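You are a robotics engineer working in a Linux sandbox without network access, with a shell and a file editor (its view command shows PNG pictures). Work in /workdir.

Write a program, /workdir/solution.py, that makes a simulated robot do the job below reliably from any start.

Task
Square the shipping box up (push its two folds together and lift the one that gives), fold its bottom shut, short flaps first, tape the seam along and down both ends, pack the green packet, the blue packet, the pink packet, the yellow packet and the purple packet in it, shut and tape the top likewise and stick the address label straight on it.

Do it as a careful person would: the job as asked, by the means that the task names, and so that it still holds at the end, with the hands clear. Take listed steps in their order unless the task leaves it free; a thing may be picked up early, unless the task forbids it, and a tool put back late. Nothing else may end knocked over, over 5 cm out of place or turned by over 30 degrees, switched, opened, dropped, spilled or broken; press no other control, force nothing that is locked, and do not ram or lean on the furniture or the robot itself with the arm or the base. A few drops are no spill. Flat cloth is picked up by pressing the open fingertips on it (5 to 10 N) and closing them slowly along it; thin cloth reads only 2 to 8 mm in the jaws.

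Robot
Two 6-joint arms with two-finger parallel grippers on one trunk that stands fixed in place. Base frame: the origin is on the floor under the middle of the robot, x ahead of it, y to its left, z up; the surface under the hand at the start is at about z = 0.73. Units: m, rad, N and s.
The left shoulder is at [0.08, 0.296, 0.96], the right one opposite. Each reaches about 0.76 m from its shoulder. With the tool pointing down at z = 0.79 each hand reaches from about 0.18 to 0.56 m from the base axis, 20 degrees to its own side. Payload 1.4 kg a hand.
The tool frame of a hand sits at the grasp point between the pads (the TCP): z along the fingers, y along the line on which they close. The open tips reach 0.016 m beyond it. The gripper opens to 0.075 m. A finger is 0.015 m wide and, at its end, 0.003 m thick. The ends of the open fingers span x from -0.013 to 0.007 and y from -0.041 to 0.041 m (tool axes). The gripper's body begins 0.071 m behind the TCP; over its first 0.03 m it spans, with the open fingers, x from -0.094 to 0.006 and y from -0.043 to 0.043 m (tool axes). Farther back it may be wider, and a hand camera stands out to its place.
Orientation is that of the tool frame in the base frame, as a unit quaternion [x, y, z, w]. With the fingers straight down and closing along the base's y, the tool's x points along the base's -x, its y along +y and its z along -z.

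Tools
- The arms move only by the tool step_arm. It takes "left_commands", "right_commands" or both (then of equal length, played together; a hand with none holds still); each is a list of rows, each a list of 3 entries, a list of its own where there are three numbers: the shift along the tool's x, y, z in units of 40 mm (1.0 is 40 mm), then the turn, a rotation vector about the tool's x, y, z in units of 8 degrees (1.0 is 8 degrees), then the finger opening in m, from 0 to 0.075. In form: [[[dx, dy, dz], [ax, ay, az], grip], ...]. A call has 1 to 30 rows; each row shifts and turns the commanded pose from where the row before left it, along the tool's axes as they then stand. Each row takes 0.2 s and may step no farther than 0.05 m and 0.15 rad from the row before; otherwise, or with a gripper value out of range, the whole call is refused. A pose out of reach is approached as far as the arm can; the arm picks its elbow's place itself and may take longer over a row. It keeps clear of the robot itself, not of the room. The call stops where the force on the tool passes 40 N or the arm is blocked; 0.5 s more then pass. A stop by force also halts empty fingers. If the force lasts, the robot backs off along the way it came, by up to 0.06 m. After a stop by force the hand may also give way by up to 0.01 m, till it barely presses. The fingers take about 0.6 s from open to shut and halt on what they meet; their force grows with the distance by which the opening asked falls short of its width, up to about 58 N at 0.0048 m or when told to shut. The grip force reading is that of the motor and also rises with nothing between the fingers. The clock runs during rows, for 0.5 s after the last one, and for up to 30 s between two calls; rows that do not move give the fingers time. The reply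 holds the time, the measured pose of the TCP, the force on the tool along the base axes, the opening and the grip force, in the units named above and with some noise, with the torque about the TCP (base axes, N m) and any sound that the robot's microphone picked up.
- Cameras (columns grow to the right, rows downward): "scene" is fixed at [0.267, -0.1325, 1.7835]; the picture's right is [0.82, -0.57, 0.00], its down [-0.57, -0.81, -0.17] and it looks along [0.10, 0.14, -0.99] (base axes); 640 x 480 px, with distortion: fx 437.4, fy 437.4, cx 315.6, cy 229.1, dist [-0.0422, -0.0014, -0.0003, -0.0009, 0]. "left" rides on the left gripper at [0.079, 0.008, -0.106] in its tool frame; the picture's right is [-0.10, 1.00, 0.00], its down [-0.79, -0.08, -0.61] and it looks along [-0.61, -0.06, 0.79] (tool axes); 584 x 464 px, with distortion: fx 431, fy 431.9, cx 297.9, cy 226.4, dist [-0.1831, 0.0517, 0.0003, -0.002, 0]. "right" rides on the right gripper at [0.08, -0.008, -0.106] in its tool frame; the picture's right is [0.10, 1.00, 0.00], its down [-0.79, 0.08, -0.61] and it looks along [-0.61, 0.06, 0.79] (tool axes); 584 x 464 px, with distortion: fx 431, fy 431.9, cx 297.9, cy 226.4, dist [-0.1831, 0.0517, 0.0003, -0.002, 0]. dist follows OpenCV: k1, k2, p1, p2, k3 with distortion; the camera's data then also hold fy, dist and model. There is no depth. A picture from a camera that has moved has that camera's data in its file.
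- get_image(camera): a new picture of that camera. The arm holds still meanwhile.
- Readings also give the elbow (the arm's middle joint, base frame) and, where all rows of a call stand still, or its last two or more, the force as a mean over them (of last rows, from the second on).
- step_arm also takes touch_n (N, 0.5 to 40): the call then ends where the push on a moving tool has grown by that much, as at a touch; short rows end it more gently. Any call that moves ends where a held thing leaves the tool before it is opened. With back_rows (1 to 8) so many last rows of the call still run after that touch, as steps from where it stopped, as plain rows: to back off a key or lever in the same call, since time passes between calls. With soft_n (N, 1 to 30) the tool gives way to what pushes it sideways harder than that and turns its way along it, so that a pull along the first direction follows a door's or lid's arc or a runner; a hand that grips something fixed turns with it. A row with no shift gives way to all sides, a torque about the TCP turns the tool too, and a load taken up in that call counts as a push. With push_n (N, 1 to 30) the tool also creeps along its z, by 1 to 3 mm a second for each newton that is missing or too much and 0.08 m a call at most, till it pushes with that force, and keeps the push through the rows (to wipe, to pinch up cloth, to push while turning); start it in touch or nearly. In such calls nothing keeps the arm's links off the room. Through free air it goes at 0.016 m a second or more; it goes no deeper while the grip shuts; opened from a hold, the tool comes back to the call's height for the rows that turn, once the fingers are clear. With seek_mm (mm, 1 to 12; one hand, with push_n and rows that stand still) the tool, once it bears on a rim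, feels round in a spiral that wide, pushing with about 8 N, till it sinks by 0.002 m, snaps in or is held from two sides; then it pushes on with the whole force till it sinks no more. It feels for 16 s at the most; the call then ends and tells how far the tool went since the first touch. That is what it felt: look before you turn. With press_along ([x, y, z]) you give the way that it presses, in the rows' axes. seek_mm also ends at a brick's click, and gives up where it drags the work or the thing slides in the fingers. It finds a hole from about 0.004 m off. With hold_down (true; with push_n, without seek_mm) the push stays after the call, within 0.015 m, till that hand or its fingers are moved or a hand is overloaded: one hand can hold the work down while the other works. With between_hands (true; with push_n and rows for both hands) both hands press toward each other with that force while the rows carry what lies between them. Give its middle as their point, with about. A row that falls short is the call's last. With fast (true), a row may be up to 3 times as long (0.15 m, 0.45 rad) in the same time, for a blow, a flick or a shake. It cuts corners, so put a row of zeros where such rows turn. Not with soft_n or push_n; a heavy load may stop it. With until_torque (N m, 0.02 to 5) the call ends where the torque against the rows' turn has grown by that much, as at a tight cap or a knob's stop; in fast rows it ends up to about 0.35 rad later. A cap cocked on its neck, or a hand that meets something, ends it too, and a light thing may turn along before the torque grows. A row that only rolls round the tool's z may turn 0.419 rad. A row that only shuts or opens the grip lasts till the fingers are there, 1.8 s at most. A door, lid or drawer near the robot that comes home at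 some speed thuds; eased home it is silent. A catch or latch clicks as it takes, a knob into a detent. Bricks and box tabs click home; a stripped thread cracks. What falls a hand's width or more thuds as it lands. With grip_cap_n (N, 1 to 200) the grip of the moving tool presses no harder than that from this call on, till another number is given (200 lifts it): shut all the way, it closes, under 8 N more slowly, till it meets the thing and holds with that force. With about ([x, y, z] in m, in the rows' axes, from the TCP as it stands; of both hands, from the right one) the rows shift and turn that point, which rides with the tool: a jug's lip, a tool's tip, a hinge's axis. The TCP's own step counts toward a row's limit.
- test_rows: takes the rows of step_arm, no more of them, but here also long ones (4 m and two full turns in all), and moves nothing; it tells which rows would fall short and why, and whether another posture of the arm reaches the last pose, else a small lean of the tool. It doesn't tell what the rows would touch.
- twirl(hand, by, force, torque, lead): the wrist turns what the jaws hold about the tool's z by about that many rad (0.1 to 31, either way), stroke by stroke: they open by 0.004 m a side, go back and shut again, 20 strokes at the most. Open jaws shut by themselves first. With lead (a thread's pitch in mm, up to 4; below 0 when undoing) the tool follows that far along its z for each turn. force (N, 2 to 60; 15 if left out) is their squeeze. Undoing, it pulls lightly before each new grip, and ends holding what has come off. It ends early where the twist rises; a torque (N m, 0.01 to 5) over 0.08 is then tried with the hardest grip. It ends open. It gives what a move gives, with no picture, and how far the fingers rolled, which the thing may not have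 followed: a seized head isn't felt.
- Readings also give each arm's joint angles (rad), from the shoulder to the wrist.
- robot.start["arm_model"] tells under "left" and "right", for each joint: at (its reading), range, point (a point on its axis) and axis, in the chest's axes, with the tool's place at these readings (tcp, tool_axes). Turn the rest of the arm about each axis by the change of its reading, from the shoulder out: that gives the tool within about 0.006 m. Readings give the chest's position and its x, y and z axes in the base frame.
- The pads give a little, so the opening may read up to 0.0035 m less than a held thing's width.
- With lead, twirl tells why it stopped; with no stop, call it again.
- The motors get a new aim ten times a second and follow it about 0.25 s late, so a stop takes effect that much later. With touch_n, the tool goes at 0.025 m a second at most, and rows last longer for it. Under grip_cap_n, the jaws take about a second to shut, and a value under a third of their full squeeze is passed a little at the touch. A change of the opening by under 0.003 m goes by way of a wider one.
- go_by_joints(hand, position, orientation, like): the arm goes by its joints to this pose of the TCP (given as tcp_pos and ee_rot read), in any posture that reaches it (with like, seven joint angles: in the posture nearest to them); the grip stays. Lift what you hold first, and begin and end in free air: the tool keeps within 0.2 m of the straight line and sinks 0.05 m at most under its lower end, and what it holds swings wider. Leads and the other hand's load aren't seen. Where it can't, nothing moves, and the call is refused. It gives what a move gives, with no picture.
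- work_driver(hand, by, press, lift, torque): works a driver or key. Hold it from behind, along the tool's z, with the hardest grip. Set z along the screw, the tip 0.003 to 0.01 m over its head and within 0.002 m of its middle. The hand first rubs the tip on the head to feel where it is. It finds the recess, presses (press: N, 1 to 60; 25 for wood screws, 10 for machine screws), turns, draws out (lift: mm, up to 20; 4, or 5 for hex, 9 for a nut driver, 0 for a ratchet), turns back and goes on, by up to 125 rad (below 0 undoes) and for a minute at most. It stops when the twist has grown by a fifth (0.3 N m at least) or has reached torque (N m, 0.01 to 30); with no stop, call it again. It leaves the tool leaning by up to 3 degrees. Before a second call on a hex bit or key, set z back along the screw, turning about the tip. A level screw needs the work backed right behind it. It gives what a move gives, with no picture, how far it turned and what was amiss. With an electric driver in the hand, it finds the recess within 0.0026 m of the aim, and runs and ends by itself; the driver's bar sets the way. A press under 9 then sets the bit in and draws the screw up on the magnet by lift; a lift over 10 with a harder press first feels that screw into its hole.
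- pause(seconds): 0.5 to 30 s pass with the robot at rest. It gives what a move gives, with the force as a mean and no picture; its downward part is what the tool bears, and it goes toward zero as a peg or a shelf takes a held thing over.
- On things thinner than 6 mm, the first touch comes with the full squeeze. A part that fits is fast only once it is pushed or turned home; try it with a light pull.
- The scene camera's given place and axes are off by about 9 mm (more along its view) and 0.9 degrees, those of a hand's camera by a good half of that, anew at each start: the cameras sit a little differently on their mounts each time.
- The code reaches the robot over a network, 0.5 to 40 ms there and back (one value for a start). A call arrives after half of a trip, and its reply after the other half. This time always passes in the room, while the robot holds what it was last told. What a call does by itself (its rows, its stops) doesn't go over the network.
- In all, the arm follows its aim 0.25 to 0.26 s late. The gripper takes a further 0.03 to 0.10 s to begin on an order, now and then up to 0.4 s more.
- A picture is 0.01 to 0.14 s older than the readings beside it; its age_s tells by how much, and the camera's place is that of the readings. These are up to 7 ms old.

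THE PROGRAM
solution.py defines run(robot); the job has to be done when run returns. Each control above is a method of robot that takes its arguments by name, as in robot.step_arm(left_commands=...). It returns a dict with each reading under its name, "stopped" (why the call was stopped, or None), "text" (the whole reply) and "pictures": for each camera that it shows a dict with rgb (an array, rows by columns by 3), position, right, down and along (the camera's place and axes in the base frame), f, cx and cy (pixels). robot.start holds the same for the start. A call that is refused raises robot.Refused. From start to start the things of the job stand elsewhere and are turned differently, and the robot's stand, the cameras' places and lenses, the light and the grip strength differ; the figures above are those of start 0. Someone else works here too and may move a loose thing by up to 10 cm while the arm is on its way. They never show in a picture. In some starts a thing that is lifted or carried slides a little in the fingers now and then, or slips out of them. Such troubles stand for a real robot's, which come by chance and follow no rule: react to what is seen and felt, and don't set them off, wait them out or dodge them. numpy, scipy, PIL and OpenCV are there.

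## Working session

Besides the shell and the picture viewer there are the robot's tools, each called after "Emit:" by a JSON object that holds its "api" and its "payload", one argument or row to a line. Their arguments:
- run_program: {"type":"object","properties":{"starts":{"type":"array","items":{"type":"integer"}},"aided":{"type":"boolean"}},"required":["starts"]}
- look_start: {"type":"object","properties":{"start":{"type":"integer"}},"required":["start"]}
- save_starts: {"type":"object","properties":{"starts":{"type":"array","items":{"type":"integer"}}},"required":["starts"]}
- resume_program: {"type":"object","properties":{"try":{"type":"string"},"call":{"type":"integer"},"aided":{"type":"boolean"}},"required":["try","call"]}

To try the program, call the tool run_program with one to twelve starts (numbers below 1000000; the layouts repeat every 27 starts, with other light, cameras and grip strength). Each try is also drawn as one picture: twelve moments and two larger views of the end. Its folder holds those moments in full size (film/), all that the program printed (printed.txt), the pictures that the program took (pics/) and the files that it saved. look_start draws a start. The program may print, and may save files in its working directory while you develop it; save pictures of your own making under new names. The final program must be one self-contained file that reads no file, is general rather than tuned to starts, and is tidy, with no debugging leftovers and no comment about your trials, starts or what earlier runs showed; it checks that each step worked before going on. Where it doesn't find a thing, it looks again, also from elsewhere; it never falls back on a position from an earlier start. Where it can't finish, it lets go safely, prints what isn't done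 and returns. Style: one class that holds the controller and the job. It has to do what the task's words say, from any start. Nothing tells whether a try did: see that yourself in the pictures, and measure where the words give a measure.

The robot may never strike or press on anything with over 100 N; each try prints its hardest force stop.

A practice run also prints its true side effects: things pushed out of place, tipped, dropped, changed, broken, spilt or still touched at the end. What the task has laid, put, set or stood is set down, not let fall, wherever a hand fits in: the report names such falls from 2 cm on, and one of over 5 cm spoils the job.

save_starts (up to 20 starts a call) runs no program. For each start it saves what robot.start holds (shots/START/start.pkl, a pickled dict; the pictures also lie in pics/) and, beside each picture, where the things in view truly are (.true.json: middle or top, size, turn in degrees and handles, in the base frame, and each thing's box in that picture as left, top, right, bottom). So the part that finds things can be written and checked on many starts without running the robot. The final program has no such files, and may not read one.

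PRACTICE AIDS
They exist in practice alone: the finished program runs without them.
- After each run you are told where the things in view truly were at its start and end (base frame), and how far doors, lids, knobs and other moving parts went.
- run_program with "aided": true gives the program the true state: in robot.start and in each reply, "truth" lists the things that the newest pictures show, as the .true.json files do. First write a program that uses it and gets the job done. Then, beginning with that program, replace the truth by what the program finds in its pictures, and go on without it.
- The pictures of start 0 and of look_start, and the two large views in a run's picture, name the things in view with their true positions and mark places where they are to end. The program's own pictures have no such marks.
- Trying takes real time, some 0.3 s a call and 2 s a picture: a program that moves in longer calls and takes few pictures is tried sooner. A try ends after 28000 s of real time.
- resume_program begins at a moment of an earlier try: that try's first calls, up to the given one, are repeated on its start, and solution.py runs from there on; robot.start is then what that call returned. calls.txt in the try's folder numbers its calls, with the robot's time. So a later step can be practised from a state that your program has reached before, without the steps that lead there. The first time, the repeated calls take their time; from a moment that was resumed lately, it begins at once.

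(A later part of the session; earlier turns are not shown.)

```bash
cd /workdir && cat src/80_job.py && grep -E "SETBACK|STEP|DRAG|SPOT" runs/064_start156/log.txt | cut -c1-200 | tail -40
```

```text
    # ---------------------------------------------------------------- the job

    def recover(self, keep_hold=False):
        """Take the strain off the arms, draw them back and clear them. The right hand may keep its hold on the flaps."""
        if not keep_hold or self.hold_down and np.linalg.norm(self.pose("right")[0] - self.hold_down.place) > 0.03:
            self.hold_down = None
        with suppress(Setback):
            self.send({hand: [(self.joints(hand), 0.0 if self.holding[hand] else np.clip(self.state[hand + "_finger_gap"] + 0.008, 0.02, OPEN),
                               np.zeros(6))] * 5 for hand in self.free_hands()}, grip_cap_n=200)
        for hand, name in self.holding.items():
            if name in self.things and self.state[hand + "_finger_gap"] < 0.01:
                self.lose(hand)
        for hand in self.free_hands():
            if np.abs(self.goal[hand] - PARK).max() > 0.1:
                with suppress(Setback):
                    self.back_off(hand)
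        if self.springy and not self.hold_down:
            self.box, self.springy = self.with_flaps(LONG, SPRUNG), False
        self.clear_hands()

    def clear_hands(self):
        """Put down what the hands hold, and park them."""
        for hand in sorted(HANDS, key=lambda hand: self.holding[hand] is not None):
            if self.holding[hand] == "gun":
                self.lay_gun(*self.things["gun"])
            elif self.holding[hand] in PACKETS:
                self.set_down(hand, self.way_back)
            self.park(hand)

    def attempt(self, title, step):
        """Carry out a step; after a setback, recover and try it again. Returns whether it worked."""
        for count in range(TRIES):
            self.least_room = -0.05 * count
            try:
                if count:
                    self.recover(keep_hold=count != 4)
                step()
                return True
            except Exception as trouble:
                print("%s: %s" % (title, trouble))
        with suppress(Exception):
            self.recover()
        return False

    def work(self):
        steps = [("finding the things", self.get_bearings), ("squaring the box", self.stand_on_top),
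                 ("sealing the bottom", self.seal), ("laying the tape gun down", self.clear_hands), ("turning the box over", self.turn_over),
                 *(("packing the " + NAMES[name], partial(self.pack, name)) for name in PACKETS),
                 ("sealing the top", self.seal), ("laying the tape gun down", self.clear_hands), ("sticking the label", self.label_box)]
        while steps and self.attempt(*steps[0]):
            del steps[0]
        if self.gun_home and not self.attempt("putting the gun back", self.return_gun):
            steps.append(("putting the gun back", None))
        self.attempt("clearing the hands", self.park)
        print("Not done: " + ", ".join(title for title, _ in steps) if steps else "The box is packed, taped and labelled.")


def run(robot):
    BoxPacker(robot).work()
#0 STEP 0 finding the things t=0 cpu=0
#58 STEP 1 squaring the box t=73 cpu=38
#89 SETBACK stopped in row 3 (right hand): the arm was blocked; the commanded pose is now the measured one heed_stop < send < move < move_both < pop_open < open_box < square < stand_on_top
#123 SPOT roll_box 0.90 [ 0.38  0.15 90.  ] room 1.85 {'right': 1.0, 'left': 0.9} 1.4s
#130 STEP 2 sealing the bottom t=307 cpu=92
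#142 SPOT bring_box 0.49 [ 0.382  0.152 35.637] room 0.66 {'right': 0.49, 'left': 0.86, 'hold': 1.0} 65.4s
#163 SETBACK the seam is out of the gun's reach aim_tape < aim_tape < seal
#169 SPOT bring_box 0.44 [ 0.363  0.151 42.308] room 0.90 {'right': 0.44, 'left': 0.87, 'hold': 0.98} 63.1s
#218 STEP 3 laying the tape gun down t=609 cpu=283
#226 STEP 4 turning the box over t=632 cpu=284
#227 SPOT roll_box 1.00 [  0.39   0.16 107.  ] room 1.31 {'left': 1.0, 'right': 1.0} 1.7s
#234 SPOT roll_box 1.00 [  0.376   0.138 115.14 ] room 1.04 {'right': 1.0, 'left': 1.0} 1.4s
#241 STEP 5 packing the green packet t=677 cpu=297
#242 SPOT bring_box 0.89 [ 0.355  0.159 73.882] room 0.92 {'right': 1.0, 'left': 0.89} 2.1s
#273 STEP 6 packing the blue packet t=759 cpu=325
#294 STEP 7 packing the pink packet t=814 cpu=345
#314 STEP 8 packing the yellow packet t=864 cpu=361
#333 STEP 9 packing the purple packet t=916 cpu=384
#334 SETBACK no free way for the right arm find_way < travel < approach < approach < drag < drag < choose_pick < pack
#347 DRAGGED True purple [ 0.234 -0.091] [ 0.254 -0.012]
#347 DRAGGED False purple [ 0.254 -0.012] [ 0.254 -0.012]
#375 DRAGGED True purple [ 0.254 -0.012] [0.268 0.061]
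#384 DRAGGED True purple [0.268 0.061] [0.481 0.071]
#413 STEP 10 sealing the top t=1140 cpu=488
#422 SPOT bring_box 0.47 [ 0.407  0.152 36.892] room 1.01 {'right': 0.47, 'left': 0.86, 'hold': 1.0} 65.6s
#451 SETBACK no free way for the left arm find_way < travel < tape_seam < seal
#471 SETBACK no free way for the left arm find_way < travel < tape_seam < seal
#491 SETBACK no free way for the left arm find_way < travel < tape_seam < seal
#511 SETBACK no free way for the left arm find_way < travel < tape_seam < seal
#523 SPOT bring_box 0.36 [ 0.415  0.16  36.722] room 1.02 {'right': 0.36, 'left': 0.85, 'hold': 1.0} 71.1s
#556 SETBACK the roller didn't get onto the box tape_seam < seal
#585 SETBACK the roller didn't get onto the box tape_seam < seal
```

```bash
cd /workdir && cat src/25_room.py src/65_tape.py
```

```text
    # ---------------------------------------------------------------- clearance

    @staticmethod
    @lru_cache(maxsize=None)
    def hand_shape(opening):
        """Balls on a gripper and its camera, in the tool frame: x, y, z, radius and the room that each wants at work."""
        points = []
        for z in (0.015, 0.005, -0.005, -0.02, -0.04, -0.055):
            back = np.interp(-z, [-0.015, 0, 0.02, 0.04, 0.055], [0.006, 0.019, 0.038, 0.06, 0.092])
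            thick = np.interp(-z, [-0.015, 0, 0.02, 0.04, 0.055], [0.002, 0.005, 0.012, 0.022, 0.028])
            points += [(x, s * (opening / 2 + y), z) for x in np.linspace(0.005, -back, 2 + int(back / 0.025))
                       for s in (1, -1) for y in (0, thick)]
        wide = max(0.047, opening / 2 + 0.028)
        points += [(x, y, z) for x in np.linspace(0.006, -0.094, 5) for y in np.linspace(-wide, wide, 5) for z in (-0.064, -0.09)]
        points += [(-0.095, y, -0.048) for y in np.linspace(-wide, wide, 5)]
        points += [(x, y, z) for x in (0.06, 0.08, 0.1) for y in (-0.025, 0, 0.025) for z in (-0.1, -0.122, -0.145)]
        balls = [(*point, 0.0) for point in points] + [(x, 0, -0.125, 0.01) for x in (0.0, 0.02, 0.04)]
        balls = np.array(balls + [(-0.045, 0, z, 0.032) for z in (-0.11, -0.13, -0.15, -0.17, -0.2)])
        return np.c_[balls, np.minimum(BERTH, 0.17 * (0.008 - balls[:, 2]))]

    def body(self, hand, q, opening=None, laden=True):
        """The balls of an arm, its gripper and its cargo in the base frame."""
        tcp, rot, points, spins = self.forward(hand, q + self.offset[hand])
        balls = np.vstack([self.hand_shape(round(self.grip[hand] if opening is None else opening, 3))] + [self.cargo[hand]] * laden)
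        balls[:, :3] = tcp + balls[:, :3] @ rot.T
        shares, fore = np.linspace(0, 1, 7)[:, None], points[3] - points[2]
        knee = points[2] + 0.057 * fore - 0.231 * cross(spins[2], fore)
        links = np.vstack([points[1] + (points[2] - points[1]) * shares[3:], knee + (points[3] - knee) * shares, points[4],
                           (3 * points[2] - knee) / 2, (points[2] + knee) / 2 + spins[2] * [[0.025], [-0.025]],
                           (points[2] + 2 * knee + points[3]) / 4 + spins[2] * [[0.028], [-0.028]]])
        motor = points[[4, 4, 3]] + SIDE[hand] * spins[4] * [[0.035], [0.07], [0.045]]
        return np.vstack([balls, np.c_[links, np.full((len(links), 2), [0.04, BERTH])], np.c_[motor, np.full((3, 2), [0.033, BERTH])]])

    def as_aimed(self, hand, way, opening):
        """The balls of an arm at a waypoint as the robot reckons them: by the aims of its motors."""
        q = self.inverse(hand, *way[:2])
        jac, load = self.wrench_map(hand, q)
        return self.body(hand, q + jac @ (way.push + load) / STIFFNESS - self.offset[hand], opening, False)

    def solids(self, box=None, but=()):
        """Everything solid; the box may be given in another state."""
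        box, but = box or self.box, [*but, *self.holding.values()]
        found = self.fixed + [block for name, pose in self.things.items() if name not in but for block in placed(SOLIDS[name], *pose)]
        if "box" not in but and box:
            found += self.panels(box) + [block for name, (centre, rot) in self.packed.items() if name not in but
                                         for block in placed(SOLIDS[name], box.centre + box.rot @ centre, box.rot @ rot)]
        return found

    def blocks(self, box=None, but=()):
        return stack(self.solids(box, but))

    @staticmethod
    def gaps(points, blocks):
        """Signed distance of each point from the nearest block."""
        centres, rots, halves = blocks
        normals = rots.transpose(2, 0, 1)
        beyond = np.abs(normals @ points.T - (normals * centres).sum(2, keepdims=True)) - halves.T[..., None]
        return (np.sqrt((np.maximum(beyond, 0) ** 2).sum(0)) + np.minimum(beyond.max(0), 0)).min(0)

    def room(self, balls, blocks, other=None, at_work=True):
        """The least share of its wanted room that any ball has from blocks, and from the other arm's balls."""
        want = balls[:, 4] if at_work else np.full(len(balls), BERTH)
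        share = ((self.gaps(balls[:, :3], blocks) - balls[:, 3])[want > 0] / want[want > 0]).min()
        apart = np.inf if other is None else ((cdist(balls[:, :3], other[:, :3]) - other[:, 3]).min(1) - balls[:, 3]).min()
        return np.array([share, apart / (2 * BERTH)])

    def rate(self, hand, route, scenes, others=None, floor=-np.inf):
        """How much room a route leaves, to things and to the joints' ends; the route and its joint readings."""
        path = self.inverse(hand, np.array([way.place for way in route]), np.array([way.rot for way in route]))
        score = min(1.5, self.slack(hand, path) / 0.12)
        for k in np.argsort(self.roominess[:len(route)]):
            if score <= floor:
                break
            self.roominess[k] = self.room(self.body(hand, path[k], route[k].opening), scenes[k], others and others[k]).min()
            score = min(score, self.roominess[k])
        return score, route, path

    def clearance(self, blocks, but):
        """The share of their wanted room that blocks on the table have from the things around them."""
        return self.gaps(self.edge_points(blocks, 0.025)[0], stack(self.solids(but=but)[1:])).min() / BERTH

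    def box_room(self, states, but=()):
        """The share of its wanted room that the box has in the last of some states; on the way it may keep the room it has."""
        shares = [min(self.clearance(self.panels(box), ["box", *but]), (box.centre[0] - self.edge - 0.05) / BERTH) for box in states]
        return min(shares[-1], min(shares) + max(0.5, 1.1 - shares[0]))

    def best_of(self, judge, low, high, first=None, tries=300, enough=1.0, cost=0.0):
        """Search between low and high for the values that a judge rates highest. It may give up on values below a floor.

        Each value may have a cost per unit by which it differs from the first guess.
        """
        low, high = np.array(low, float), np.array(high, float)
        first = (low + high) / 2 if first is None else np.clip(first, low, high)
        best = []
        for i in range(tries):
            if i == 0:
                guess = first
            elif i < tries / 4:
                guess = self.random.uniform(low, high)
            else:
                parent = best[self.random.integers(len(best) if i < 0.75 * tries else 1)].values
                guess = np.clip(parent + (high - low) * self.random.normal(0, 0.15 - 0.13 * i / tries, len(low)), low, high)
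            price = np.sum(cost * np.abs(guess - first))
            floor = best[4].score + price if i > 4 else -np.inf
            if floor < enough:
                score, route, path = judge(floor, *guess)
                best = sorted(best + [Choice(min(score, enough) - price, route, path, guess)], key=lambda choice: -choice.score)[:5]
            if best[0].score >= enough:
                break
        return best[0]

    def choose(self, hand, make, low, high, scenes=None, others=None, **search):
        """The roomiest route that make() builds from values between low and high."""
        scenes = scenes or [self.blocks()] * 20
        return self.best_of(lambda floor, *values: self.rate(hand, make(*values), scenes, others, floor), low, high, **search)

    def find_spot(self, room, plan, low, high, first):
        """Values for a place of the box that has room and suits the arms: the score, the values and the routes that plan() finds."""
        best, cost = (-np.inf, None, None), 0.5 / np.subtract(high, low)
        for count in range(10):
            wish = first + (self.random.uniform(low, high) - first) * min(1.0, count / 4)
            values = self.best_of(lambda floor, *values: (room(*values), None, None), low, high, wish, 80, cost=cost).values
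            if room(*values) > best[0]:
                choices = plan(*values)
                score = min(room(*values), *(choice.score for choice in choices.values()))
                best = max(best, (score, values, choices), key=lambda found: found[0])
            if best[0] > 0.82 - 0.035 * count:
                break
        return best

    @contextmanager
    def supposing(self, box, with_gun=False):
        """For planning: take the box to be in some state, and the gun to be in the left hand."""
        kept = self.box, self.gun_hold, dict(self.holding), dict(self.load), dict(self.cargo)
        self.box = box
        if with_gun and not self.holding["left"]:
            self.hold_gun(*self.gun_grasp(BACKWARD_LEAN, True))
        try:
            yield
        finally:
            self.box, self.gun_hold, self.holding, self.load, self.cargo = kept

    def find_way(self, hand, goal, openings, apart):
        """Joint readings that lead to a goal round whatever is in the way, keeping so much room from the other arm."""
        scene, other = self.blocks(), self.body(OTHER[hand], self.goal[OTHER[hand]])
        reach = np.array([1.0, 1.0, 0.9, 0.6, 0.5, 0.3])

        def room(q):
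            return np.min([self.room(self.body(hand, q, gap), scene, other, False) for gap in openings], 0) / [2.0, apart]

        def nearby(q, spread):
            return np.clip(q + self.random.normal(0, spread, 6) / reach, self.low + 0.1, self.high - 0.1)

        def back_out(q):
            branch = [q]
            while room(branch[-1]).min() < 1 and len(branch) < 12:
                branch.append(max([branch[-1]] + [nearby(branch[-1], 0.012) for _ in range(25)], key=lambda q: np.minimum(room(q), 1.1).sum()))
            return branch

        trees = [[back_out(q)] for q in (self.goal[hand], goal)]
        marks = np.array(trees[0][0] + trees[1][0])
        tight, wanted = np.array([room(q) for q in marks]) - 0.1, 1.0

        def free(a, b):
            count = int(np.linalg.norm((b - a) * reach) / 0.03) + 1
            for share in self.random.permutation(count) + 1:
                q = a + (b - a) * share / count
                if (room(q) < np.minimum(wanted, (tight + 3.3 * np.linalg.norm((marks - q) * reach, axis=1)[:, None]).min(0))).any():
                    return False
            return True

        def length(path):
            return np.linalg.norm(np.diff(path, axis=0) * reach, axis=1).sum()

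        path = trees[0][0] + trees[1][0][::-1] if free(trees[0][0][-1], trees[1][0][-1]) else None
        for i in range(3000):
            if path:
                break
            grown, far, wanted = trees[i % 2], trees[1 - i % 2], np.interp(i, [200, 2400], [1.0, 0.5])
            centre = grown[self.random.integers(len(grown))][-1] if i % 3 else (grown[0][-1] + far[0][-1]) / 2
            q = nearby(centre, self.random.uniform(0.03, 0.4))
            branch = min(grown, key=lambda branch: length([branch[-1], q]))
            if free(branch[-1], q):
                grown.append(branch + [q])
                meet = min(far, key=lambda branch: length([branch[-1], q]))
                if free(q, meet[-1]):
                    path = (grown[-1] + meet[::-1])[::1 if i % 2 == 0 else -1]
        if not path:
            raise Setback("no free way for the %s arm" % hand)
        for i in range(30 + 5 * len(path)):
            if len(path) == 2:
                break
            k = self.random.integers(1, len(path) - 1)
            between = path[k - 1] + (path[k + 1] - path[k - 1]) * self.random.uniform()
            moved = path[k] + (between - path[k]) * self.random.uniform(0.1, 0.7) * (self.random.uniform(size=6) < 0.6)
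            if free(path[k - 1], path[k + 1]):
                del path[k]
            elif length([path[k - 1], moved, path[k + 1]]) < length(path[k - 1:k + 2]) and free(path[k - 1], moved) \
                    and free(moved, path[k + 1]):
                path[k] = moved
        return path[1:]

    def travel(self, hand, goal, opening=None, speed=0.2):
        """Go to joint readings through free air. If the robot finds the way too near its other arm, take a wider one."""
        opening = self.grip[hand] if opening is None else opening
        if np.abs(goal - self.goal[hand]).max() < 1e-3 and opening == self.grip[hand]:
            return
        for apart in (1.8, 2.2, 2.8, 3.4):
            self.resync()
            path = self.find_way(hand, goal, {self.grip[hand], opening}, apart)
            self.grip[hand] = opening
            with suppress(Halted):
                return self.swing(speed, **{hand: path})
        raise Setback("the %s arm can't get there" % hand)

    def approach(self, name, **choices):
        """Bring one hand or both to the starts of their routes to a thing."""
        self.check(min(choice.score for choice in choices.values()) > self.least_room, "there is no room to get at the " + NAMES[name])
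        hand, choice = next(iter(choices.items()))
        other, path = self.body(OTHER[hand], self.goal[OTHER[hand]]), choice.path[:1 if len(choices) > 1 else None]
        if min(self.room(self.body(hand, q), stack(FIXED), other)[1] for q in path) < 2.5:
            self.park(OTHER[hand])
        for hand, choice in choices.items():
            self.travel(hand, choice.path[0], choice.route[0].opening)
        self.aim_anew(name, hand, choices.values())

    def aim_anew(self, name, hand, choices):
        """See that a thing is still about where it was, and shift routes along with it."""
        before = self.pose_of(name)
        self.confirm(name, hand)
        centre, change = self.pose_of(name)[0], self.pose_of(name)[1] @ before[1].T
        for choice in choices:
            choice.route[:] = [way._replace(place=centre + change @ (way.place - before[0]), rot=change @ way.rot) for way in choice.route]

    @staticmethod
    def check(condition, trouble):
        if not condition:
            raise Setback(trouble)


    # ---------------------------------------------------------------- taping

    def roller_way(self, along, height, tilt, normal=0.0, force=0.0):
        """The gun, nose down and tilted, with its roller on a point of the box; the surface's normal is turned from upright."""
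        middle, frame = self.seam()
        outward = frame @ about(Y, normal) @ Z
        rot = frame @ about(Z, self.veer * np.clip(along / END, 0, 1)) @ about(Y, -tilt) @ np.column_stack([-Z, -X, Y])
        return self.gun_way(middle + frame @ [along, 0, height] + outward * ROLLER_RADIUS, rot, ROLLER, -outward * force)

    def tape_route(self):
        """The gun's poses from the near wall over the top to the far wall, the cut and the way back."""
        tail = TAILS[self.upper_end()]
        return [self.roller_way(*place) for place in (
            (-END - 0.014, 0.05, 0, -90), (-END - 0.014, -tail, 0, -90), (-END, -tail, 0, -90, WALL_PRESS), (-END, 0.014, 0, -90),
            *((along, 0, tilt, 0, TOP_PRESS) for along, tilt in ((0.03 - END, 0), (-0.06, 0), (0, -10), (0.06, -25), (0.085, LAST_TILT))),
            (END + 0.018, 0.01, LAST_TILT), (END, -tail, LAST_TILT, 90, WALL_PRESS),
            (END + 0.02, -tail, CUT_TILT, 90), (END + 0.02, 0.015, CUT_TILT, 90))]

    def tape_room(self):
        """How much room the gun and its arm would have to tape the box where it stands."""
        with self.supposing(self.with_flaps([*SHORT, *LONG], 90), True):
            route = self.tape_route()
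            return self.rate("left", route, [self.blocks()] * len(route))[0]

    def plan_beside(self, part, make, low, high, scenes, **search):
        """The right hand's best route to a hold beside a part of the gun's track; it has to seem free to the robot as well."""
        with self.supposing(self.box, True):
            track = self.tape_route()[part]
            sweep = np.vstack([self.body("left", self.inverse("left", *way[:2]), 0.022) for way in track])
            aimed = np.vstack([self.as_aimed("left", way, 0.022) for way in track])

        def judge(floor, *values):
            score, route, path = self.rate("right", make(*values), scenes, [None] * (len(scenes) - 1) + [sweep], floor)
            if score > floor:
                holding = self.as_aimed("right", self.bear_down("right", route[-1], HOLD_PRESS), route[-1].opening)
                score = min(score, 1.3 * self.room(holding, scenes[-1], aimed)[1])
            return score, route, path

        return self.best_of(judge, low, high, **search)

    def plan_hold(self):
        """A way for the right hand to hold the box down while the gun passes."""
        middle, frame = self.seam()

        def route(along, *angles):
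            return [self.astride(middle + frame @ [along, -0.062, height], *angles) for height in (0.025, 0.002)]

        return self.plan_beside(slice(5, None), route, [-0.04, 40, 30], [0.03, 110, 70],
                                [self.blocks(self.with_flaps([*SHORT, *LONG], 90))] * 2, first=[-0.03, 85, 35])

    def roller(self):
        """Where the roller's axle is, along the seam, across it and above it."""
        (middle, frame), (centre, rot) = self.seam(), self.gun_pose()
        return (centre + rot @ ROLLER - middle) @ frame

    def roll_tape(self, speed, *places):
        """Roll through places on the box. Returns what was heard: tape rips off the roll, and a strip ends with a snap."""
        self.sounds = []
        self.move(speed, left=[self.roller_way(*place) for place in places])
        return self.sounds

    def cut_tape(self, tail):
        """Tilt the blade into the tape till it snaps; the jolt may stop the arm. Returns what was heard."""
        heard = []
        for tilt in (CUT_TILT, CUT_TILT + 5, CUT_TILT + 10):
            with suppress(Setback):
                self.roll_tape(0.04, (END, -tail, tilt, 90, 2.0))
            heard += self.sounds
            if "snap" in heard:
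                return heard
        raise Setback("the tape isn't cut")

    def start_tape(self, tail):
        """Roll the tape up the near wall and round its edge. Returns what was heard on the wall and on the top."""
        self.move(0.08, left=[self.tape_route()[0], self.roller_way(-END - 0.014, 0.025 - tail, 0, -90)])
        near = self.roll_tape(0.03, (-END - 0.014, -tail, 0, -90), (-END, -tail, 0, -90), *[(-END, -tail, 0, -90, WALL_PRESS)] * 4,
                              (-END, -0.017, 0, -90, WALL_PRESS))
        wall = self.roller()[0] + ROLLER_RADIUS
        top = self.roll_tape(0.05, (wall, -0.017, 0, -90), (wall - 0.002, 0.014, 0, -90), (wall + 0.014, 0.002, 0))
        return near, top + self.roll_tape(0.04, (wall + 0.014, 0, 0), (wall + 0.014, 0, 0, 0, TOP_PRESS))

    def change_hold(self, hold):
        """Take the right hand off the seam and onto its route to another hold. As it lets up, its wrist turns away from the gun."""
        tips, tool = self.tips("right"), self.target("right")[1]
        tool = about(Z, 10) @ tool @ about(Y, -7)
        self.move(0.12, right=[touch(tips, tool), touch(tips + Z * 0.02, tool), hold.route[0], self.bear_down("right", hold.route[1], HOLD_PRESS)])

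    def tape_seam(self):
        """Roll the tape up the near wall, along the seam and down the far wall, and cut it. The right hand holds the box.

        Under pressure the roller would jump at the box's edges and leave gaps, so it is lifted round them.
        """
        self.travel("left", self.posture("left", *self.tape_route()[0][:2]), speed=0.15)
        self.sight_gun(0.0)
        self.check(self.find_veer() > 0.15, "the gun has slid in the jaws")
        tail, hold = TAILS[self.upper_end()], self.plan_hold()
        try:
            near, top = self.start_tape(tail)
        except Halted:  # the robot finds the gun too near the hand that holds the flaps
            self.hold_down = None
            raise
        self.check(self.roller()[2] > -0.005, "the roller didn't get onto the box")
        with suppress(Halted):  # the robot may stop the gun short of its other arm
            self.roll_tape(0.05, (-0.06, 0, 0, 0, TOP_PRESS))
        top += self.sounds
        self.check("rip" in top, "the tape doesn't take")
        self.springy, self.hold_down = False, None
        self.resync()
        self.sight_gun(0.007)
        with suppress(Halted):
            self.roll_tape(0.05, (self.roller()[0] + 0.003, 0, 0, 0, TOP_PRESS))
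        top, level = top + self.sounds, self.roller()[2] - ROLLER_RADIUS
        self.change_hold(hold)
        top += self.roll_tape(0.05, (0, 0, -10, 0, TOP_PRESS), (0.06, 0, -25, 0, TOP_PRESS), (0.085, 0, LAST_TILT, 0, TOP_PRESS))
        last = END - 0.012 - (self.roller()[0] - 0.085)
        top += self.roll_tape(0.03, (last, 0, LAST_TILT, 0, TOP_PRESS))
        far = self.roll_tape(0.05, (last, level, LAST_TILT), (END + 0.018, level, LAST_TILT), (END + 0.004, level - 0.014, LAST_TILT, 90))
        far += self.roll_tape(0.04, (END, level - 0.014, LAST_TILT, 90), (END, level - 0.014, LAST_TILT, 90, WALL_PRESS))
        self.check(self.roller()[2] < level + 0.005, "the roller didn't get over the far edge")
        far += self.roll_tape(0.03, (END, -tail, LAST_TILT, 90, WALL_PRESS))
        cut = self.cut_tape(tail)
        self.move(0.08, left=self.tape_route()[-2:])
        self.move(0.12, right=hold.route[::-1])
        self.check("rip" in near and "rip" in far + cut and top.count("rip") >= 6 and "snap" not in top + far, "the tape has a gap")
        self.check(self.sight_gun(0.007) < 0.02, "the tape has run off the seam")

    def ready_gun(self):
        self.stow_gun(self.box.centre[1] + 0.32)
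        self.check(self.ready_grasp().score > 0.2, "the gun doesn't lie ready")

    def find_veer(self):
        """Let the gun veer as far as its reach needs. Returns the room that it then has."""
        rooms = {}
        for self.veer in (0, 3, 6, 9):
            rooms[self.veer] = min(self.tape_room(), 0.8)
        self.veer = max(rooms, key=rooms.get)
        return rooms[self.veer]

    def aim_tape(self):
        """See where the box has got to under the hand that holds it, and that the gun can follow its seam."""
        views = self.peek("left", self.seam()[0] + Z * 0.005, 0.3)
        self.check(self.follow("box", views + [self.look("scene")], 0.0)[0] > 0.25, "the box isn't in sight")
        if self.find_veer() < 0.3:
            self.hold_down = None
            raise Setback("the seam is out of the gun's reach")

    def seal(self):
        """Shut the long flaps of the upper end over the short ones and tape them."""
        if not self.hold_down:
            self.veer = 0
            self.fold_short()
            choices = self.bring_box([0.3, 0.03, 15], [0.47, 0.22, 50], ((0.37, 0.06, 29), (0.425, 0.08, 32))[self.upper_end()],
                                     lambda: min(self.tape_room(), self.label_room() if self.upper_end() else np.inf),
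                                     lambda: dict(self.plan_long(), hold=self.plan_hold()))
            self.ready_gun()
            self.fold_long({hand: choices[hand] for hand in ("right", "left")})
        self.aim_tape()
        self.ready_gun()
        self.take_gun(self.ready_grasp())
        self.tape_seam()
```

```bash
cd /workdir && awk -F'[# ]' '$2>=413' runs/064_start156/log.txt | cut -c1-220 | grep -v "^#[0-9]* *$" | head -120; cat /tmp/q5.py | head -40; cat dev/recs.py
```

```text
#413     see purple 1 0.0 no merit 1.33 seen 0.90 off [ 3. -5.  0.] err [ 2. -2.  2.] 0
#413     see purple 1 0.01 SURE merit 1.53 seen 0.83 off [ 3. -5.  0.] err [ 2. -2.  2.] 0
#413 STEP 10 sealing the top t=1140 cpu=488
#414     see box 1 0.0 SURE merit 2.07 seen 1.00 off [0. 0. 0.] err [-2.  1. -0.] rot[-0.  0.  0.] skew 90/89
#414       T box [0.337 0.166 0.782] d[ 2. -1.  0.] rot[ 0. -0. -0.] skew 89 0 0 1 1 gr[-1. 61. 16.] 0/0 bl[  6. -58.  14.] 0/3 pi[-5.  1. 10.] -1/3 ye[-3. 45. 46.] -89/0 pu[ -2. -39.  40.] -89/3
#414 APPROACH fold_short box right 1.00 [142.65  36.94  59.61  49.45  24.24 -25.96   3.12   0.29] left 1.00 [138.81  40.    47.7   55.09  18.88 -19.05   1.49  -3.18]
#415   travel 1150.1 |r [0.29  0.01  0.898] e[-1. -4. -4.] 0.4d F[ 1.  4. -3.] g0.3/40  
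#416   travel 1154.0 |l [0.378 0.323 0.907] e[-1.  3.  2.] 1.3d F[ 0. -1. -0.] g0.0/40  
#417     see box 1 0.0 SURE merit 2.02 seen 1.00 off [-1. -2.  0.] err [-3. -0. -0.] rot[0. 0. 0.] skew 90/89
#418   fold_short 1156.6 |l [0.362 0.267 0.893] e[-1.  1. -4.] 0.5d F[-2. -6.  0.] g0.0/40 |r [0.306 0.065 0.894] e[-1. -2. -1.] 0.3d F[ 2.  7. -3.] g0.3/40  
#418       T box [0.337 0.166 0.782] d[ 2. -2.  0.] rot[-0. -0. -0.] skew 89 30 31 1 1
#418     bend left 29
#418     bend right 26
#419   fold_short 1160.4 |l [0.357 0.251 0.789] e[-2. -0. -2.] 0.4d F[ 1.  3. -1.] g0.0/40 |r [0.308 0.083 0.793] e[-1.  0.  4.] 0.5d F[-0. -2. -3.] g0.3/40  
#419       T box [0.337 0.166 0.782] d[ 2. -2.  0.] rot[-0. -0. -0.] skew 89 145 149 1 1
#419     bend left 144
#419     bend right 141
#420   fold_short 1170.9  
#420       T box [0.337 0.166 0.782] d[ 2. -2.  0.] rot[ 0.  0. -0.] skew 89 147 149 1 1
#421   fold_short 1173.9 |l [0.359 0.251 0.883] e[-0.  0. -2.] 0.2d F[-0.  1.  1.] g0.0/40 |r [0.309 0.081 0.882] e[-2. -4. -2.] 0.4d F[ 0.  0. -0.] g0.3/40  
#421       T box [0.337 0.166 0.782] d[ 2. -2.  0.] rot[-0. -0. -0.] skew 89 89 90 1 1
#422     see box 1 0.0 SURE merit 1.92 seen 0.65 off [-2. -3.  0.] err [-4. -1. -0.] rot[ 0.  0. -1.] skew 90/89
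#422     see box 1 0.01 SURE merit 1.97 seen 0.65 off [-2. -3.  0.] err [-4. -2. -0.] rot[ 0.  0. -1.] skew 90/89
#422       T box [0.337 0.166 0.782] d[4. 2. 0.] rot[-0. -0.  1.] skew 89 89 90 1 1 gr[-1. 60. 16.] 1/0 bl[  7. -59.  13.] 1/3 pi[-5.  1. 10.] 0/3 ye[-2. 45. 46.] -88/0 pu[ -1. -39.  40.] -88/3
#422 SPOT bring_box 0.47 [ 0.407  0.152 36.892] room 1.01 {'right': 0.47, 'left': 0.86, 'hold': 1.0} 65.6s
#422 APPROACH steer box left 1.00 [0. 0.]
#423   travel 1208.9 |r [ 0.264 -0.395  1.072] e[ 3. -1.  2.] 0.7d F[-1.  0.  1.] g0.3/40  
#424   travel 1216.2 |l [0.25  0.193 0.957] e[-1.  1. -2.] 0.1d F[-0.  0.  0.] g39.9/0  
#425     see box 1 0.0 SURE merit 2.44 seen 0.50 off [-0.  3.  0.] err [-4.  1. -0.] rot[0. 0. 1.] skew 90/89
#426   steer 1218.1 |l [0.249 0.192 0.911] e[-2. -0. -3.] 0.5d F[0. 1. 2.] g39.9/0  
#426       T box [0.337 0.166 0.782] d[-70.  14.   0.] rot[-0. -0. 36.] skew 89 89 90 1 1
#427   steer 1219.8 |l [0.251 0.191 0.91 ] e[ 0. -1. -4.] 0.2d F[-0.  1.  3.] g2.6/52  
#427       T box [0.335 0.165 0.782] d[-72.  13.   0.] rot[-0. -0. 35.] skew 89 89 90 0 1
#428   steer 1222.2 |l [0.352 0.224 0.911] e[-2.  3. -3.] 1.0d F[ 0. -0.  2.] g2.6/52  
#428       T box [0.407 0.156 0.783] d[-1.  4.  0.] rot[ 0.  0. -0.] skew 89 89 90 1 1
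#429   steer 1223.5 |l [0.354 0.225 0.911] e[ 0.  3. -3.] 1.0d F[ 0. -0.  2.] g39.4/0  
#429       T box [0.407 0.156 0.782] d[-1.  4.  0.] rot[-0. -0. -0.] skew 89 89 90 1 1
#430   steer 1224.7 |l [0.353 0.225 0.957] e[-1.  3. -2.] 1.0d F[ 0. -0.  2.] g39.4/0  
#430       T box [0.407 0.156 0.782] d[-1.  4.  0.] rot[-0.  0. -0.] skew 89 89 90 1 1
#431     see box 1 0.0 SURE merit 2.36 seen 0.76 off [-2.  6.  0.] err [-1.  1. -0.] rot[ 0. -0.  1.] skew 90/89
#431     see box 1 0.0 no merit 0.62 seen 0.68 off [ 7. -6.  0.] err [-66.   2.  -0.] rot[ 0.  0. 37.] skew 90/89
#431     see box 1 0.0 SURE merit 1.78 seen 0.71 off [30.  2.  0.] err [-6.  4. -0.] rot[ 0. -0.  3.] skew 90/89
#432   travel 1227.5 |l [0.246 0.401 1.064] e[-1. -3. -1.] 0.6d F[ 0.  0. -0.] g39.4/0  
#433     see box 1 0.0 SURE merit 2.17 seen 1.00 off [-0. -1.  0.] err [-1.  1. -0.] rot[0. 0. 0.] skew 90/89
#433     see box 1 0.0 no merit 0.51 seen 1.00 off [ 3. -6.  0.] err [-70.   3.  -0.] rot[ 0.  0. 34.] skew 90/89
#433     see box 1 0.0 SURE merit 1.90 seen 1.00 off [35. -1.  0.] err [-2.  1. -0.] rot[0. 0. 1.] skew 90/89
#433       T box [0.407 0.156 0.782] d[ 1. -1.  0.] rot[-0. -0. -0.] skew 89 89 90 1 1 gr[ 1. 60. 16.] -0/0 bl[  6. -58.  13.] -0/3 pi[-5.  1. 10.] -1/3 ye[-2. 45. 46.] 90/0 pu[ -3. -38.  40.] -89/3
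#433 APPROACH fold_long box right 0.45 [ 0.06 47.61 42.   55.   22.33] left 0.85 [120.   -35.95  56.57  60.     8.43  -0.76   0.07  18.81]
#434   travel 1234.0 |r [0.519 0.087 0.91 ] e[-1. -2.  1.] 0.1d F[ 0.  1. -1.] g0.3/40  
#435   travel 1236.4 |l [0.377 0.294 0.911] e[-1.  3.  0.] 1.7d F[0. 0. 1.] g0.1/40  
#436     see box 1 0.0 SURE merit 2.25 seen 1.00 off [-0. -0.  0.] err [-2.  1. -0.] rot[ 0. -0.  0.] skew 90/89
#437   fold_long 1239.9 |l [0.419 0.232 0.884] e[-3. -1. -5.] 0.7d F[ 4. -5. -2.] g0.1/40 |r [0.474 0.143 0.885] e[ 0. -7. -5.] 1.4d F[-4.  8. -4.] g0.3/40  
#437       T box [0.407 0.158 0.782] d[2. 1. 0.] rot[ 0.  0. -0.] skew 89 89 90 52 46
#437     bend left 48
#437     bend right 45
#438   fold_long 1241.7 |l [0.433 0.218 0.842] e[-0.  0. -1.] 0.9d F[ 0. -1. -7.] g0.1/40 |r [0.455 0.17  0.848] e[-6.  2.  2.] 0.8d F[-0.  0. -6.] g0.3/40  
#438       T box [0.407 0.158 0.782] d[2. 0. 0.] rot[-0.  0.  0.] skew 89 89 90 90 90
#438     bend left 88
#438     bend right 86
#439   fold_long 1244.8 |r [0.432 0.171 0.847] e[-2.  0.  1.] 1.1d F[  0.   0. -10.] g55.2/0  
#439       T box [0.407 0.158 0.782] d[2. 0. 0.] rot[ 0. -0.  0.] skew 89 90 90 90 90
#440   back_off 1246.8 |l [0.423 0.233 0.867] e[ 1.  0. -2.] 0.1d F[-1.  1.  0.] g0.1/40  
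#440       T box [0.407 0.158 0.782] d[2. 1. 0.] rot[ 0. -0. -0.] skew 89 90 90 90 90
#441   travel 1249.9 |l [0.299 0.236 1.061] e[ 0.  0. -1.] 0.2d F[-0.  0.  0.] g0.1/40  
#444     see box 2 0.0 SURE merit 2.76 seen 0.46 off [-1. -1.  0.] err [-2. -1.  0.] rot[ 0.  0. -0.] skew 90/89
#444 VEER 0 room 0.93
#444 APPROACH take_gun gun left 1.50 
#445   travel 1255.0 |l [0.344 0.713 0.825] e[-0.  1. -0.] 0.6d F[-0. -0.  0.] g49.9/0  
#448     see gun 2 0.0 no merit 1.25 seen 0.09 off [ 1. -1.  0.] err [6. 3. 0.] 0
#448     see gun 2 0.01 no merit 1.25 seen 0.09 off [ 1. -1.  0.] err [6. 3. 0.] 0
#448     see box 1 0.0 SURE merit 2.70 seen 0.47 off [1. 0. 0.] err [-1. -1. -0.] rot[ 0.  0. -0.] skew 90/89
#449   take_gun 1258.5 |l [0.341 0.712 0.752] e[-3.  0. -3.] 0.4d F[ 0. -0. -0.] g49.9/0  
#449       T box [0.407 0.158 0.782] d[2. 1. 0.] rot[-0. -0.  0.] skew 89 90 90 90 90
#450   take_gun 1260.3 |l [0.342 0.713 0.752] e[-3.  1. -3.] 0.3d F[ 0. -0. -0.] g21.9/52  
#450       T box [0.407 0.158 0.782] d[2. 1. 0.] rot[-0. -0.  0.] skew 89 90 90 90 90
#451   take_gun 1262.2 |l [0.341 0.711 0.807] e[-1. -1. -5.] 0.6d F[-1.  0.  2.] g21.9/53  
#451       T box [0.407 0.158 0.782] d[2. 1. 0.] rot[-0. -0.  0.] skew 89 90 90 90 90 gun slip [-5. -4. -1.]
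#451 SETBACK no free way for the left arm find_way < travel < tape_seam < seal
#451 RECOVER True True
#452   recover 1277.8 |l [0.341 0.713 0.809] e[1. 2. 1.] 0.5d F[-0. -0. -0.] g21.9/52  
#452       T box [0.407 0.158 0.782] d[2. 1. 0.] rot[-0. -0.  0.] skew 89 90 90 90 90 gun slip [-4. -4. -0.]
#453   back_off 1279.2 |l [0.339 0.712 0.842] e[ 1.  0. -2.] 0.4d F[-1.  0.  2.] g21.9/52  
#453       T box [0.407 0.158 0.782] d[2. 1. 0.] rot[-0. -0.  0.] skew 89 90 90 90 90 gun slip [-5. -4. -1.]
#454   travel 1279.9 |l [0.343 0.716 0.824] e[2. 3. 2.] 0.6d F[ 1.  0. -0.] g21.9/52  
#455   lay_gun 1281.5 |l [0.341 0.712 0.767] e[-0. -0. -1.] 0.4d F[0. 0. 0.] g21.9/52  
#455       T box [0.407 0.158 0.782] d[2. 1. 0.] rot[-0. -0.  0.] skew 89 90 90 90 90 gun slip [-6. -4.  1.]
#456   lay_gun 1283.0 |l [0.341 0.713 0.753] e[-0.  0.  3.] 0.1d F[ 1.  0. -1.] g21.9/52  
#456       T box [0.407 0.158 0.782] d[2. 1. 0.] rot[-0. -0.  0.] skew 89 90 90 90 90 gun slip [-5. -4.  0.]
#457   lay_gun 1284.0 |l [0.341 0.713 0.751] e[-2. -0.  0.] 0.3d F[ 1.  0. -1.] g21.9/52  
#457       T box [0.407 0.158 0.782] d[2. 1. 0.] rot[-0. -0.  0.] skew 89 90 90 90 90
#458   lay_gun 1285.5 |l [0.34  0.706 0.751] e[-3. -7. -0.] 1.9d F[ 1.  1. -2.] g49.6/0  
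#458       T box [0.407 0.158 0.782] d[2. 1. 0.] rot[-0. -0.  0.] skew 89 90 90 90 90
#459   lay_gun 1287.1 |l [0.345 0.711 0.817] e[ 3. -3. -4.] 0.8d F[-1.  0.  1.] g49.6/0  
#459       T box [0.407 0.158 0.782] d[2. 1. 0.] rot[-0. -0.  0.] skew 89 90 90 90 90
#460   travel 1291.8 |l [0.245 0.403 1.064] e[-1. -0. -1.] 0.4d F[-0.  0.  0.] g49.6/0  
#461   travel 1294.6 |l [0.298 0.235 1.059] e[-1.  1. -2.] 0.6d F[ 1. -1. -1.] g49.6/0  
#464     see box 2 0.0 SURE merit 2.75 seen 0.53 off [-0.  0.  0.] err [-3. -1.  0.] rot[ 0.  0. -0.] skew 90/89
#464 VEER 0 room 0.92
#464 APPROACH take_gun gun left 1.50 
#465   travel 1299.9 |l [0.346 0.713 0.823] e[ 2.  1. -2.] 0.4d F[-0.  0.  1.] g49.6/0  
#468     see gun 2 0.0 no merit 1.59 seen 0.11 off [-3.  1.  0.] err [3. 5. 0.] 1
#468     see gun 2 0.01 no merit 1.68 seen 0.12 off [-3.  1.  0.] err [3. 5. 0.] 1
#468     see box 1 0.0 SURE merit 2.69 seen 0.47 off [1. 0. 0.] err [-2. -1. -0.] rot[ 0.  0. -0.] skew 90/89
#469   take_gun 1303.7 |l [0.342 0.711 0.752] e[-2. -1. -3.] 0.2d F[-0. -0.  0.] g49.6/0  
#469       T box [0.407 0.158 0.782] d[2. 1. 0.] rot[-0. -0.  0.] skew 89 90 90 90 90
#470   take_gun 1305.6 |l [0.342 0.711 0.751] e[-2. -1. -4.] 0.2d F[-0. -1.  0.] g21.8/52  
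#470       T box [0.407 0.158 0.782] d[ 2.  1. -0.] rot[-0. -0.  0.] skew 89 90 90 90 90
#471   take_gun 1307.4 |l [0.343 0.711 0.808] e[ 0. -1. -3.] 0.5d F[-1.  0.  1.] g21.8/52  
#471       T box [0.407 0.158 0.782] d[ 2.  1. -0.] rot[-0. -0.  0.] skew 89 90 90 90 90 gun slip [-7. -4. -2.]
#471 SETBACK no free way for the left arm find_way < travel < tape_seam < seal
#471 RECOVER True True
#472   recover 1320.6 |l [0.344 0.711 0.808] e[ 1. -0.  0.] 0.2d F[-0. -0.  0.] g21.8/52  
#472       T box [0.407 0.158 0.782] d[ 2.  1. -0.] rot[-0. -0.  0.] skew 89 90 90 90 90 gun slip [-7. -4. -1.]
#473   back_off 1322.0 |l [0.341 0.71  0.84 ] e[ 1. -2. -4.] 0.5d F[-1. -0.  2.] g21.8/52  
#473       T box [0.407 0.158 0.782] d[ 2.  1. -0.] rot[-0. -0.  0.] skew 89 90 90 90 90 gun slip [-5. -3. -1.]
#474   travel 1322.7 |l [0.342 0.712 0.822] e[-0. -0.  2.] 0.7d F[-0. -1. -0.] g21.8/52  
#475   lay_gun 1324.3 |l [0.343 0.711 0.766] e[ 0. -2. -0.] 0.6d F[0. 0. 0.] g21.8/52  
#475       T box [0.407 0.158 0.782] d[ 2.  1. -0.] rot[-0. -0.  0.] skew 89 90 90 90 90 gun slip [-7. -4. -1.]
#476   lay_gun 1325.8 |l [0.344 0.713 0.752] e[1. 1. 3.] 0.3d F[ 0.  0. -1.] g21.8/52  
#476       T box [0.407 0.158 0.782] d[ 2.  1. -0.] rot[-0. -0.  0.] skew 89 90 90 90 90 gun slip [-6. -4. -0.]
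exec(open('/workdir/dev/recs.py').read())
def worst(d,hand,q,opening,blocks,names=None):
    B=d.body(hand,q,opening); B=B[B[:,4]>0]; out=[]
    G=np.array([(d.gaps(B[:,:3],tuple(p[i:i+1] for p in blocks))-B[:,3])/B[:,4] for i in range(len(blocks[0]))]); i,k=np.unravel_index(G.argmin(),G.shape)
    return 'share %.2f block at %s ball %d/%d at %s r%.3f slack %.2f'%(G.min(),blocks[0][i].round(2),k,len(B),B[k,:3].round(3),B[k,3],d.slack(hand,q)/0.12)
if __name__=='__main__':
  for r,n in ((156,82),(156,96),(158,82)):
    R='/workdir/runs/063_start%d'%r; d=at(R,n); print(r,n,'box',d.box.centre,heading(d.box.rot[:,0])-90,'offs',np.degrees(d.offset['left']).round(1),np.degrees(d.offset['right']).round(1))
    for h,c in d.plan_square(d.box).items():
        if c.score<0.6:
            for q in c.path: print(h,worst(d,h,q,0.0,d.blocks(but=['box'])),q.round(2))
import sys,glob,pickle,os
os.environ['OMP_NUM_THREADS']=os.environ['OPENBLAS_NUM_THREADS']='1'
exec(compile(''.join(open(f).read() for f in sorted(glob.glob('/workdir/src/*.py')))+open('/workdir/dev/harness.py').read(),'sol','exec'))
DRY=True
class Stub:
    Refused=ValueError
    start=pickle.load(open('/workdir/shots/0/start.pkl','rb'))
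def records(R): return pickle.load(open(R+'/rec.pkl','rb'))
def at(R,n,rec=None):
    "a Dev as it stood after call n of a run"
    rec=[r for r in rec or records(R) if r['n']<=n]; cwd=os.getcwd(); os.chdir('/tmp'); d=Dev(Stub()); os.chdir(cwd); d.out=sys.stdout
    S=pickle.load(open(R+'/ck_end.pkl','rb')); S.update(rec[-1]['snap'])
    d.__dict__.update({k:unplain(v) for k,v in S.items() if k not in d.SKIP}); d.state=[x for x in rec if 'left_tcp_pos' in x['reply']][-1]['reply']
    d.cargo={h:np.zeros((0,5)) for h in HANDS}
    if d.holding['left']=='gun': d.hold_gun(*d.gun_hold)
    for r in rec[-3:]: d.calls=r['n']; d.see(r['reply'])
    return d
def view(R,n,d,rec=None):
    r=[r for r in rec or records(R) if r['n']==n][0]; v=dict(r['view']); v['rgb']=np.ascontiguousarray(cv2.imread('%s/v%04d_%s.png'%(R,n,v['name']))[:,:,::-1]); v['clear']=d.clear_of_robot(v); return v
def show_fit(b,name,view,blocks,hiders,s=2,reach=0.005,pad=25):
    pts,dirs=b.edge_points(blocks); i,sd,off,w=b.find_edges(name,view,pts,dirs,stack(blocks),stack(hiders),reach)
    im=(255*(view['rgb']/255)**0.7).astype('u1'); im[view['clear']==0]//=2; im=cv2.resize(im,None,fx=s,fy=s,interpolation=cv2.INTER_CUBIC)
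    for p,q,ww in zip(b.project(view,pts[i]),b.project(view,pts[i]+sd*off[:,None]),w):
        cv2.circle(im,tuple(((p+.5)*s).astype(int)),1,(0,0,255),-1); cv2.circle(im,tuple(((q+.5)*s).astype(int)),2,(255,int(255*ww),0),-1)
    P=b.project(view,pts); P=P[(P>-90).all(1)]
    if len(P):
        lo=np.maximum((P.min(0)-pad)*s,0).astype(int); hi=((P.max(0)+pad)*s).astype(int); im=im[lo[1]:hi[1],lo[0]:hi[0]]
    return im[:,:,::-1]
def sheet(ims,h=300,f='/workdir/v/m.png'):
    ims=[cv2.resize(i,None,fx=h/i.shape[0],fy=h/i.shape[0]) for i in ims if i.size]; cv2.imwrite(f,np.hstack(ims))
```

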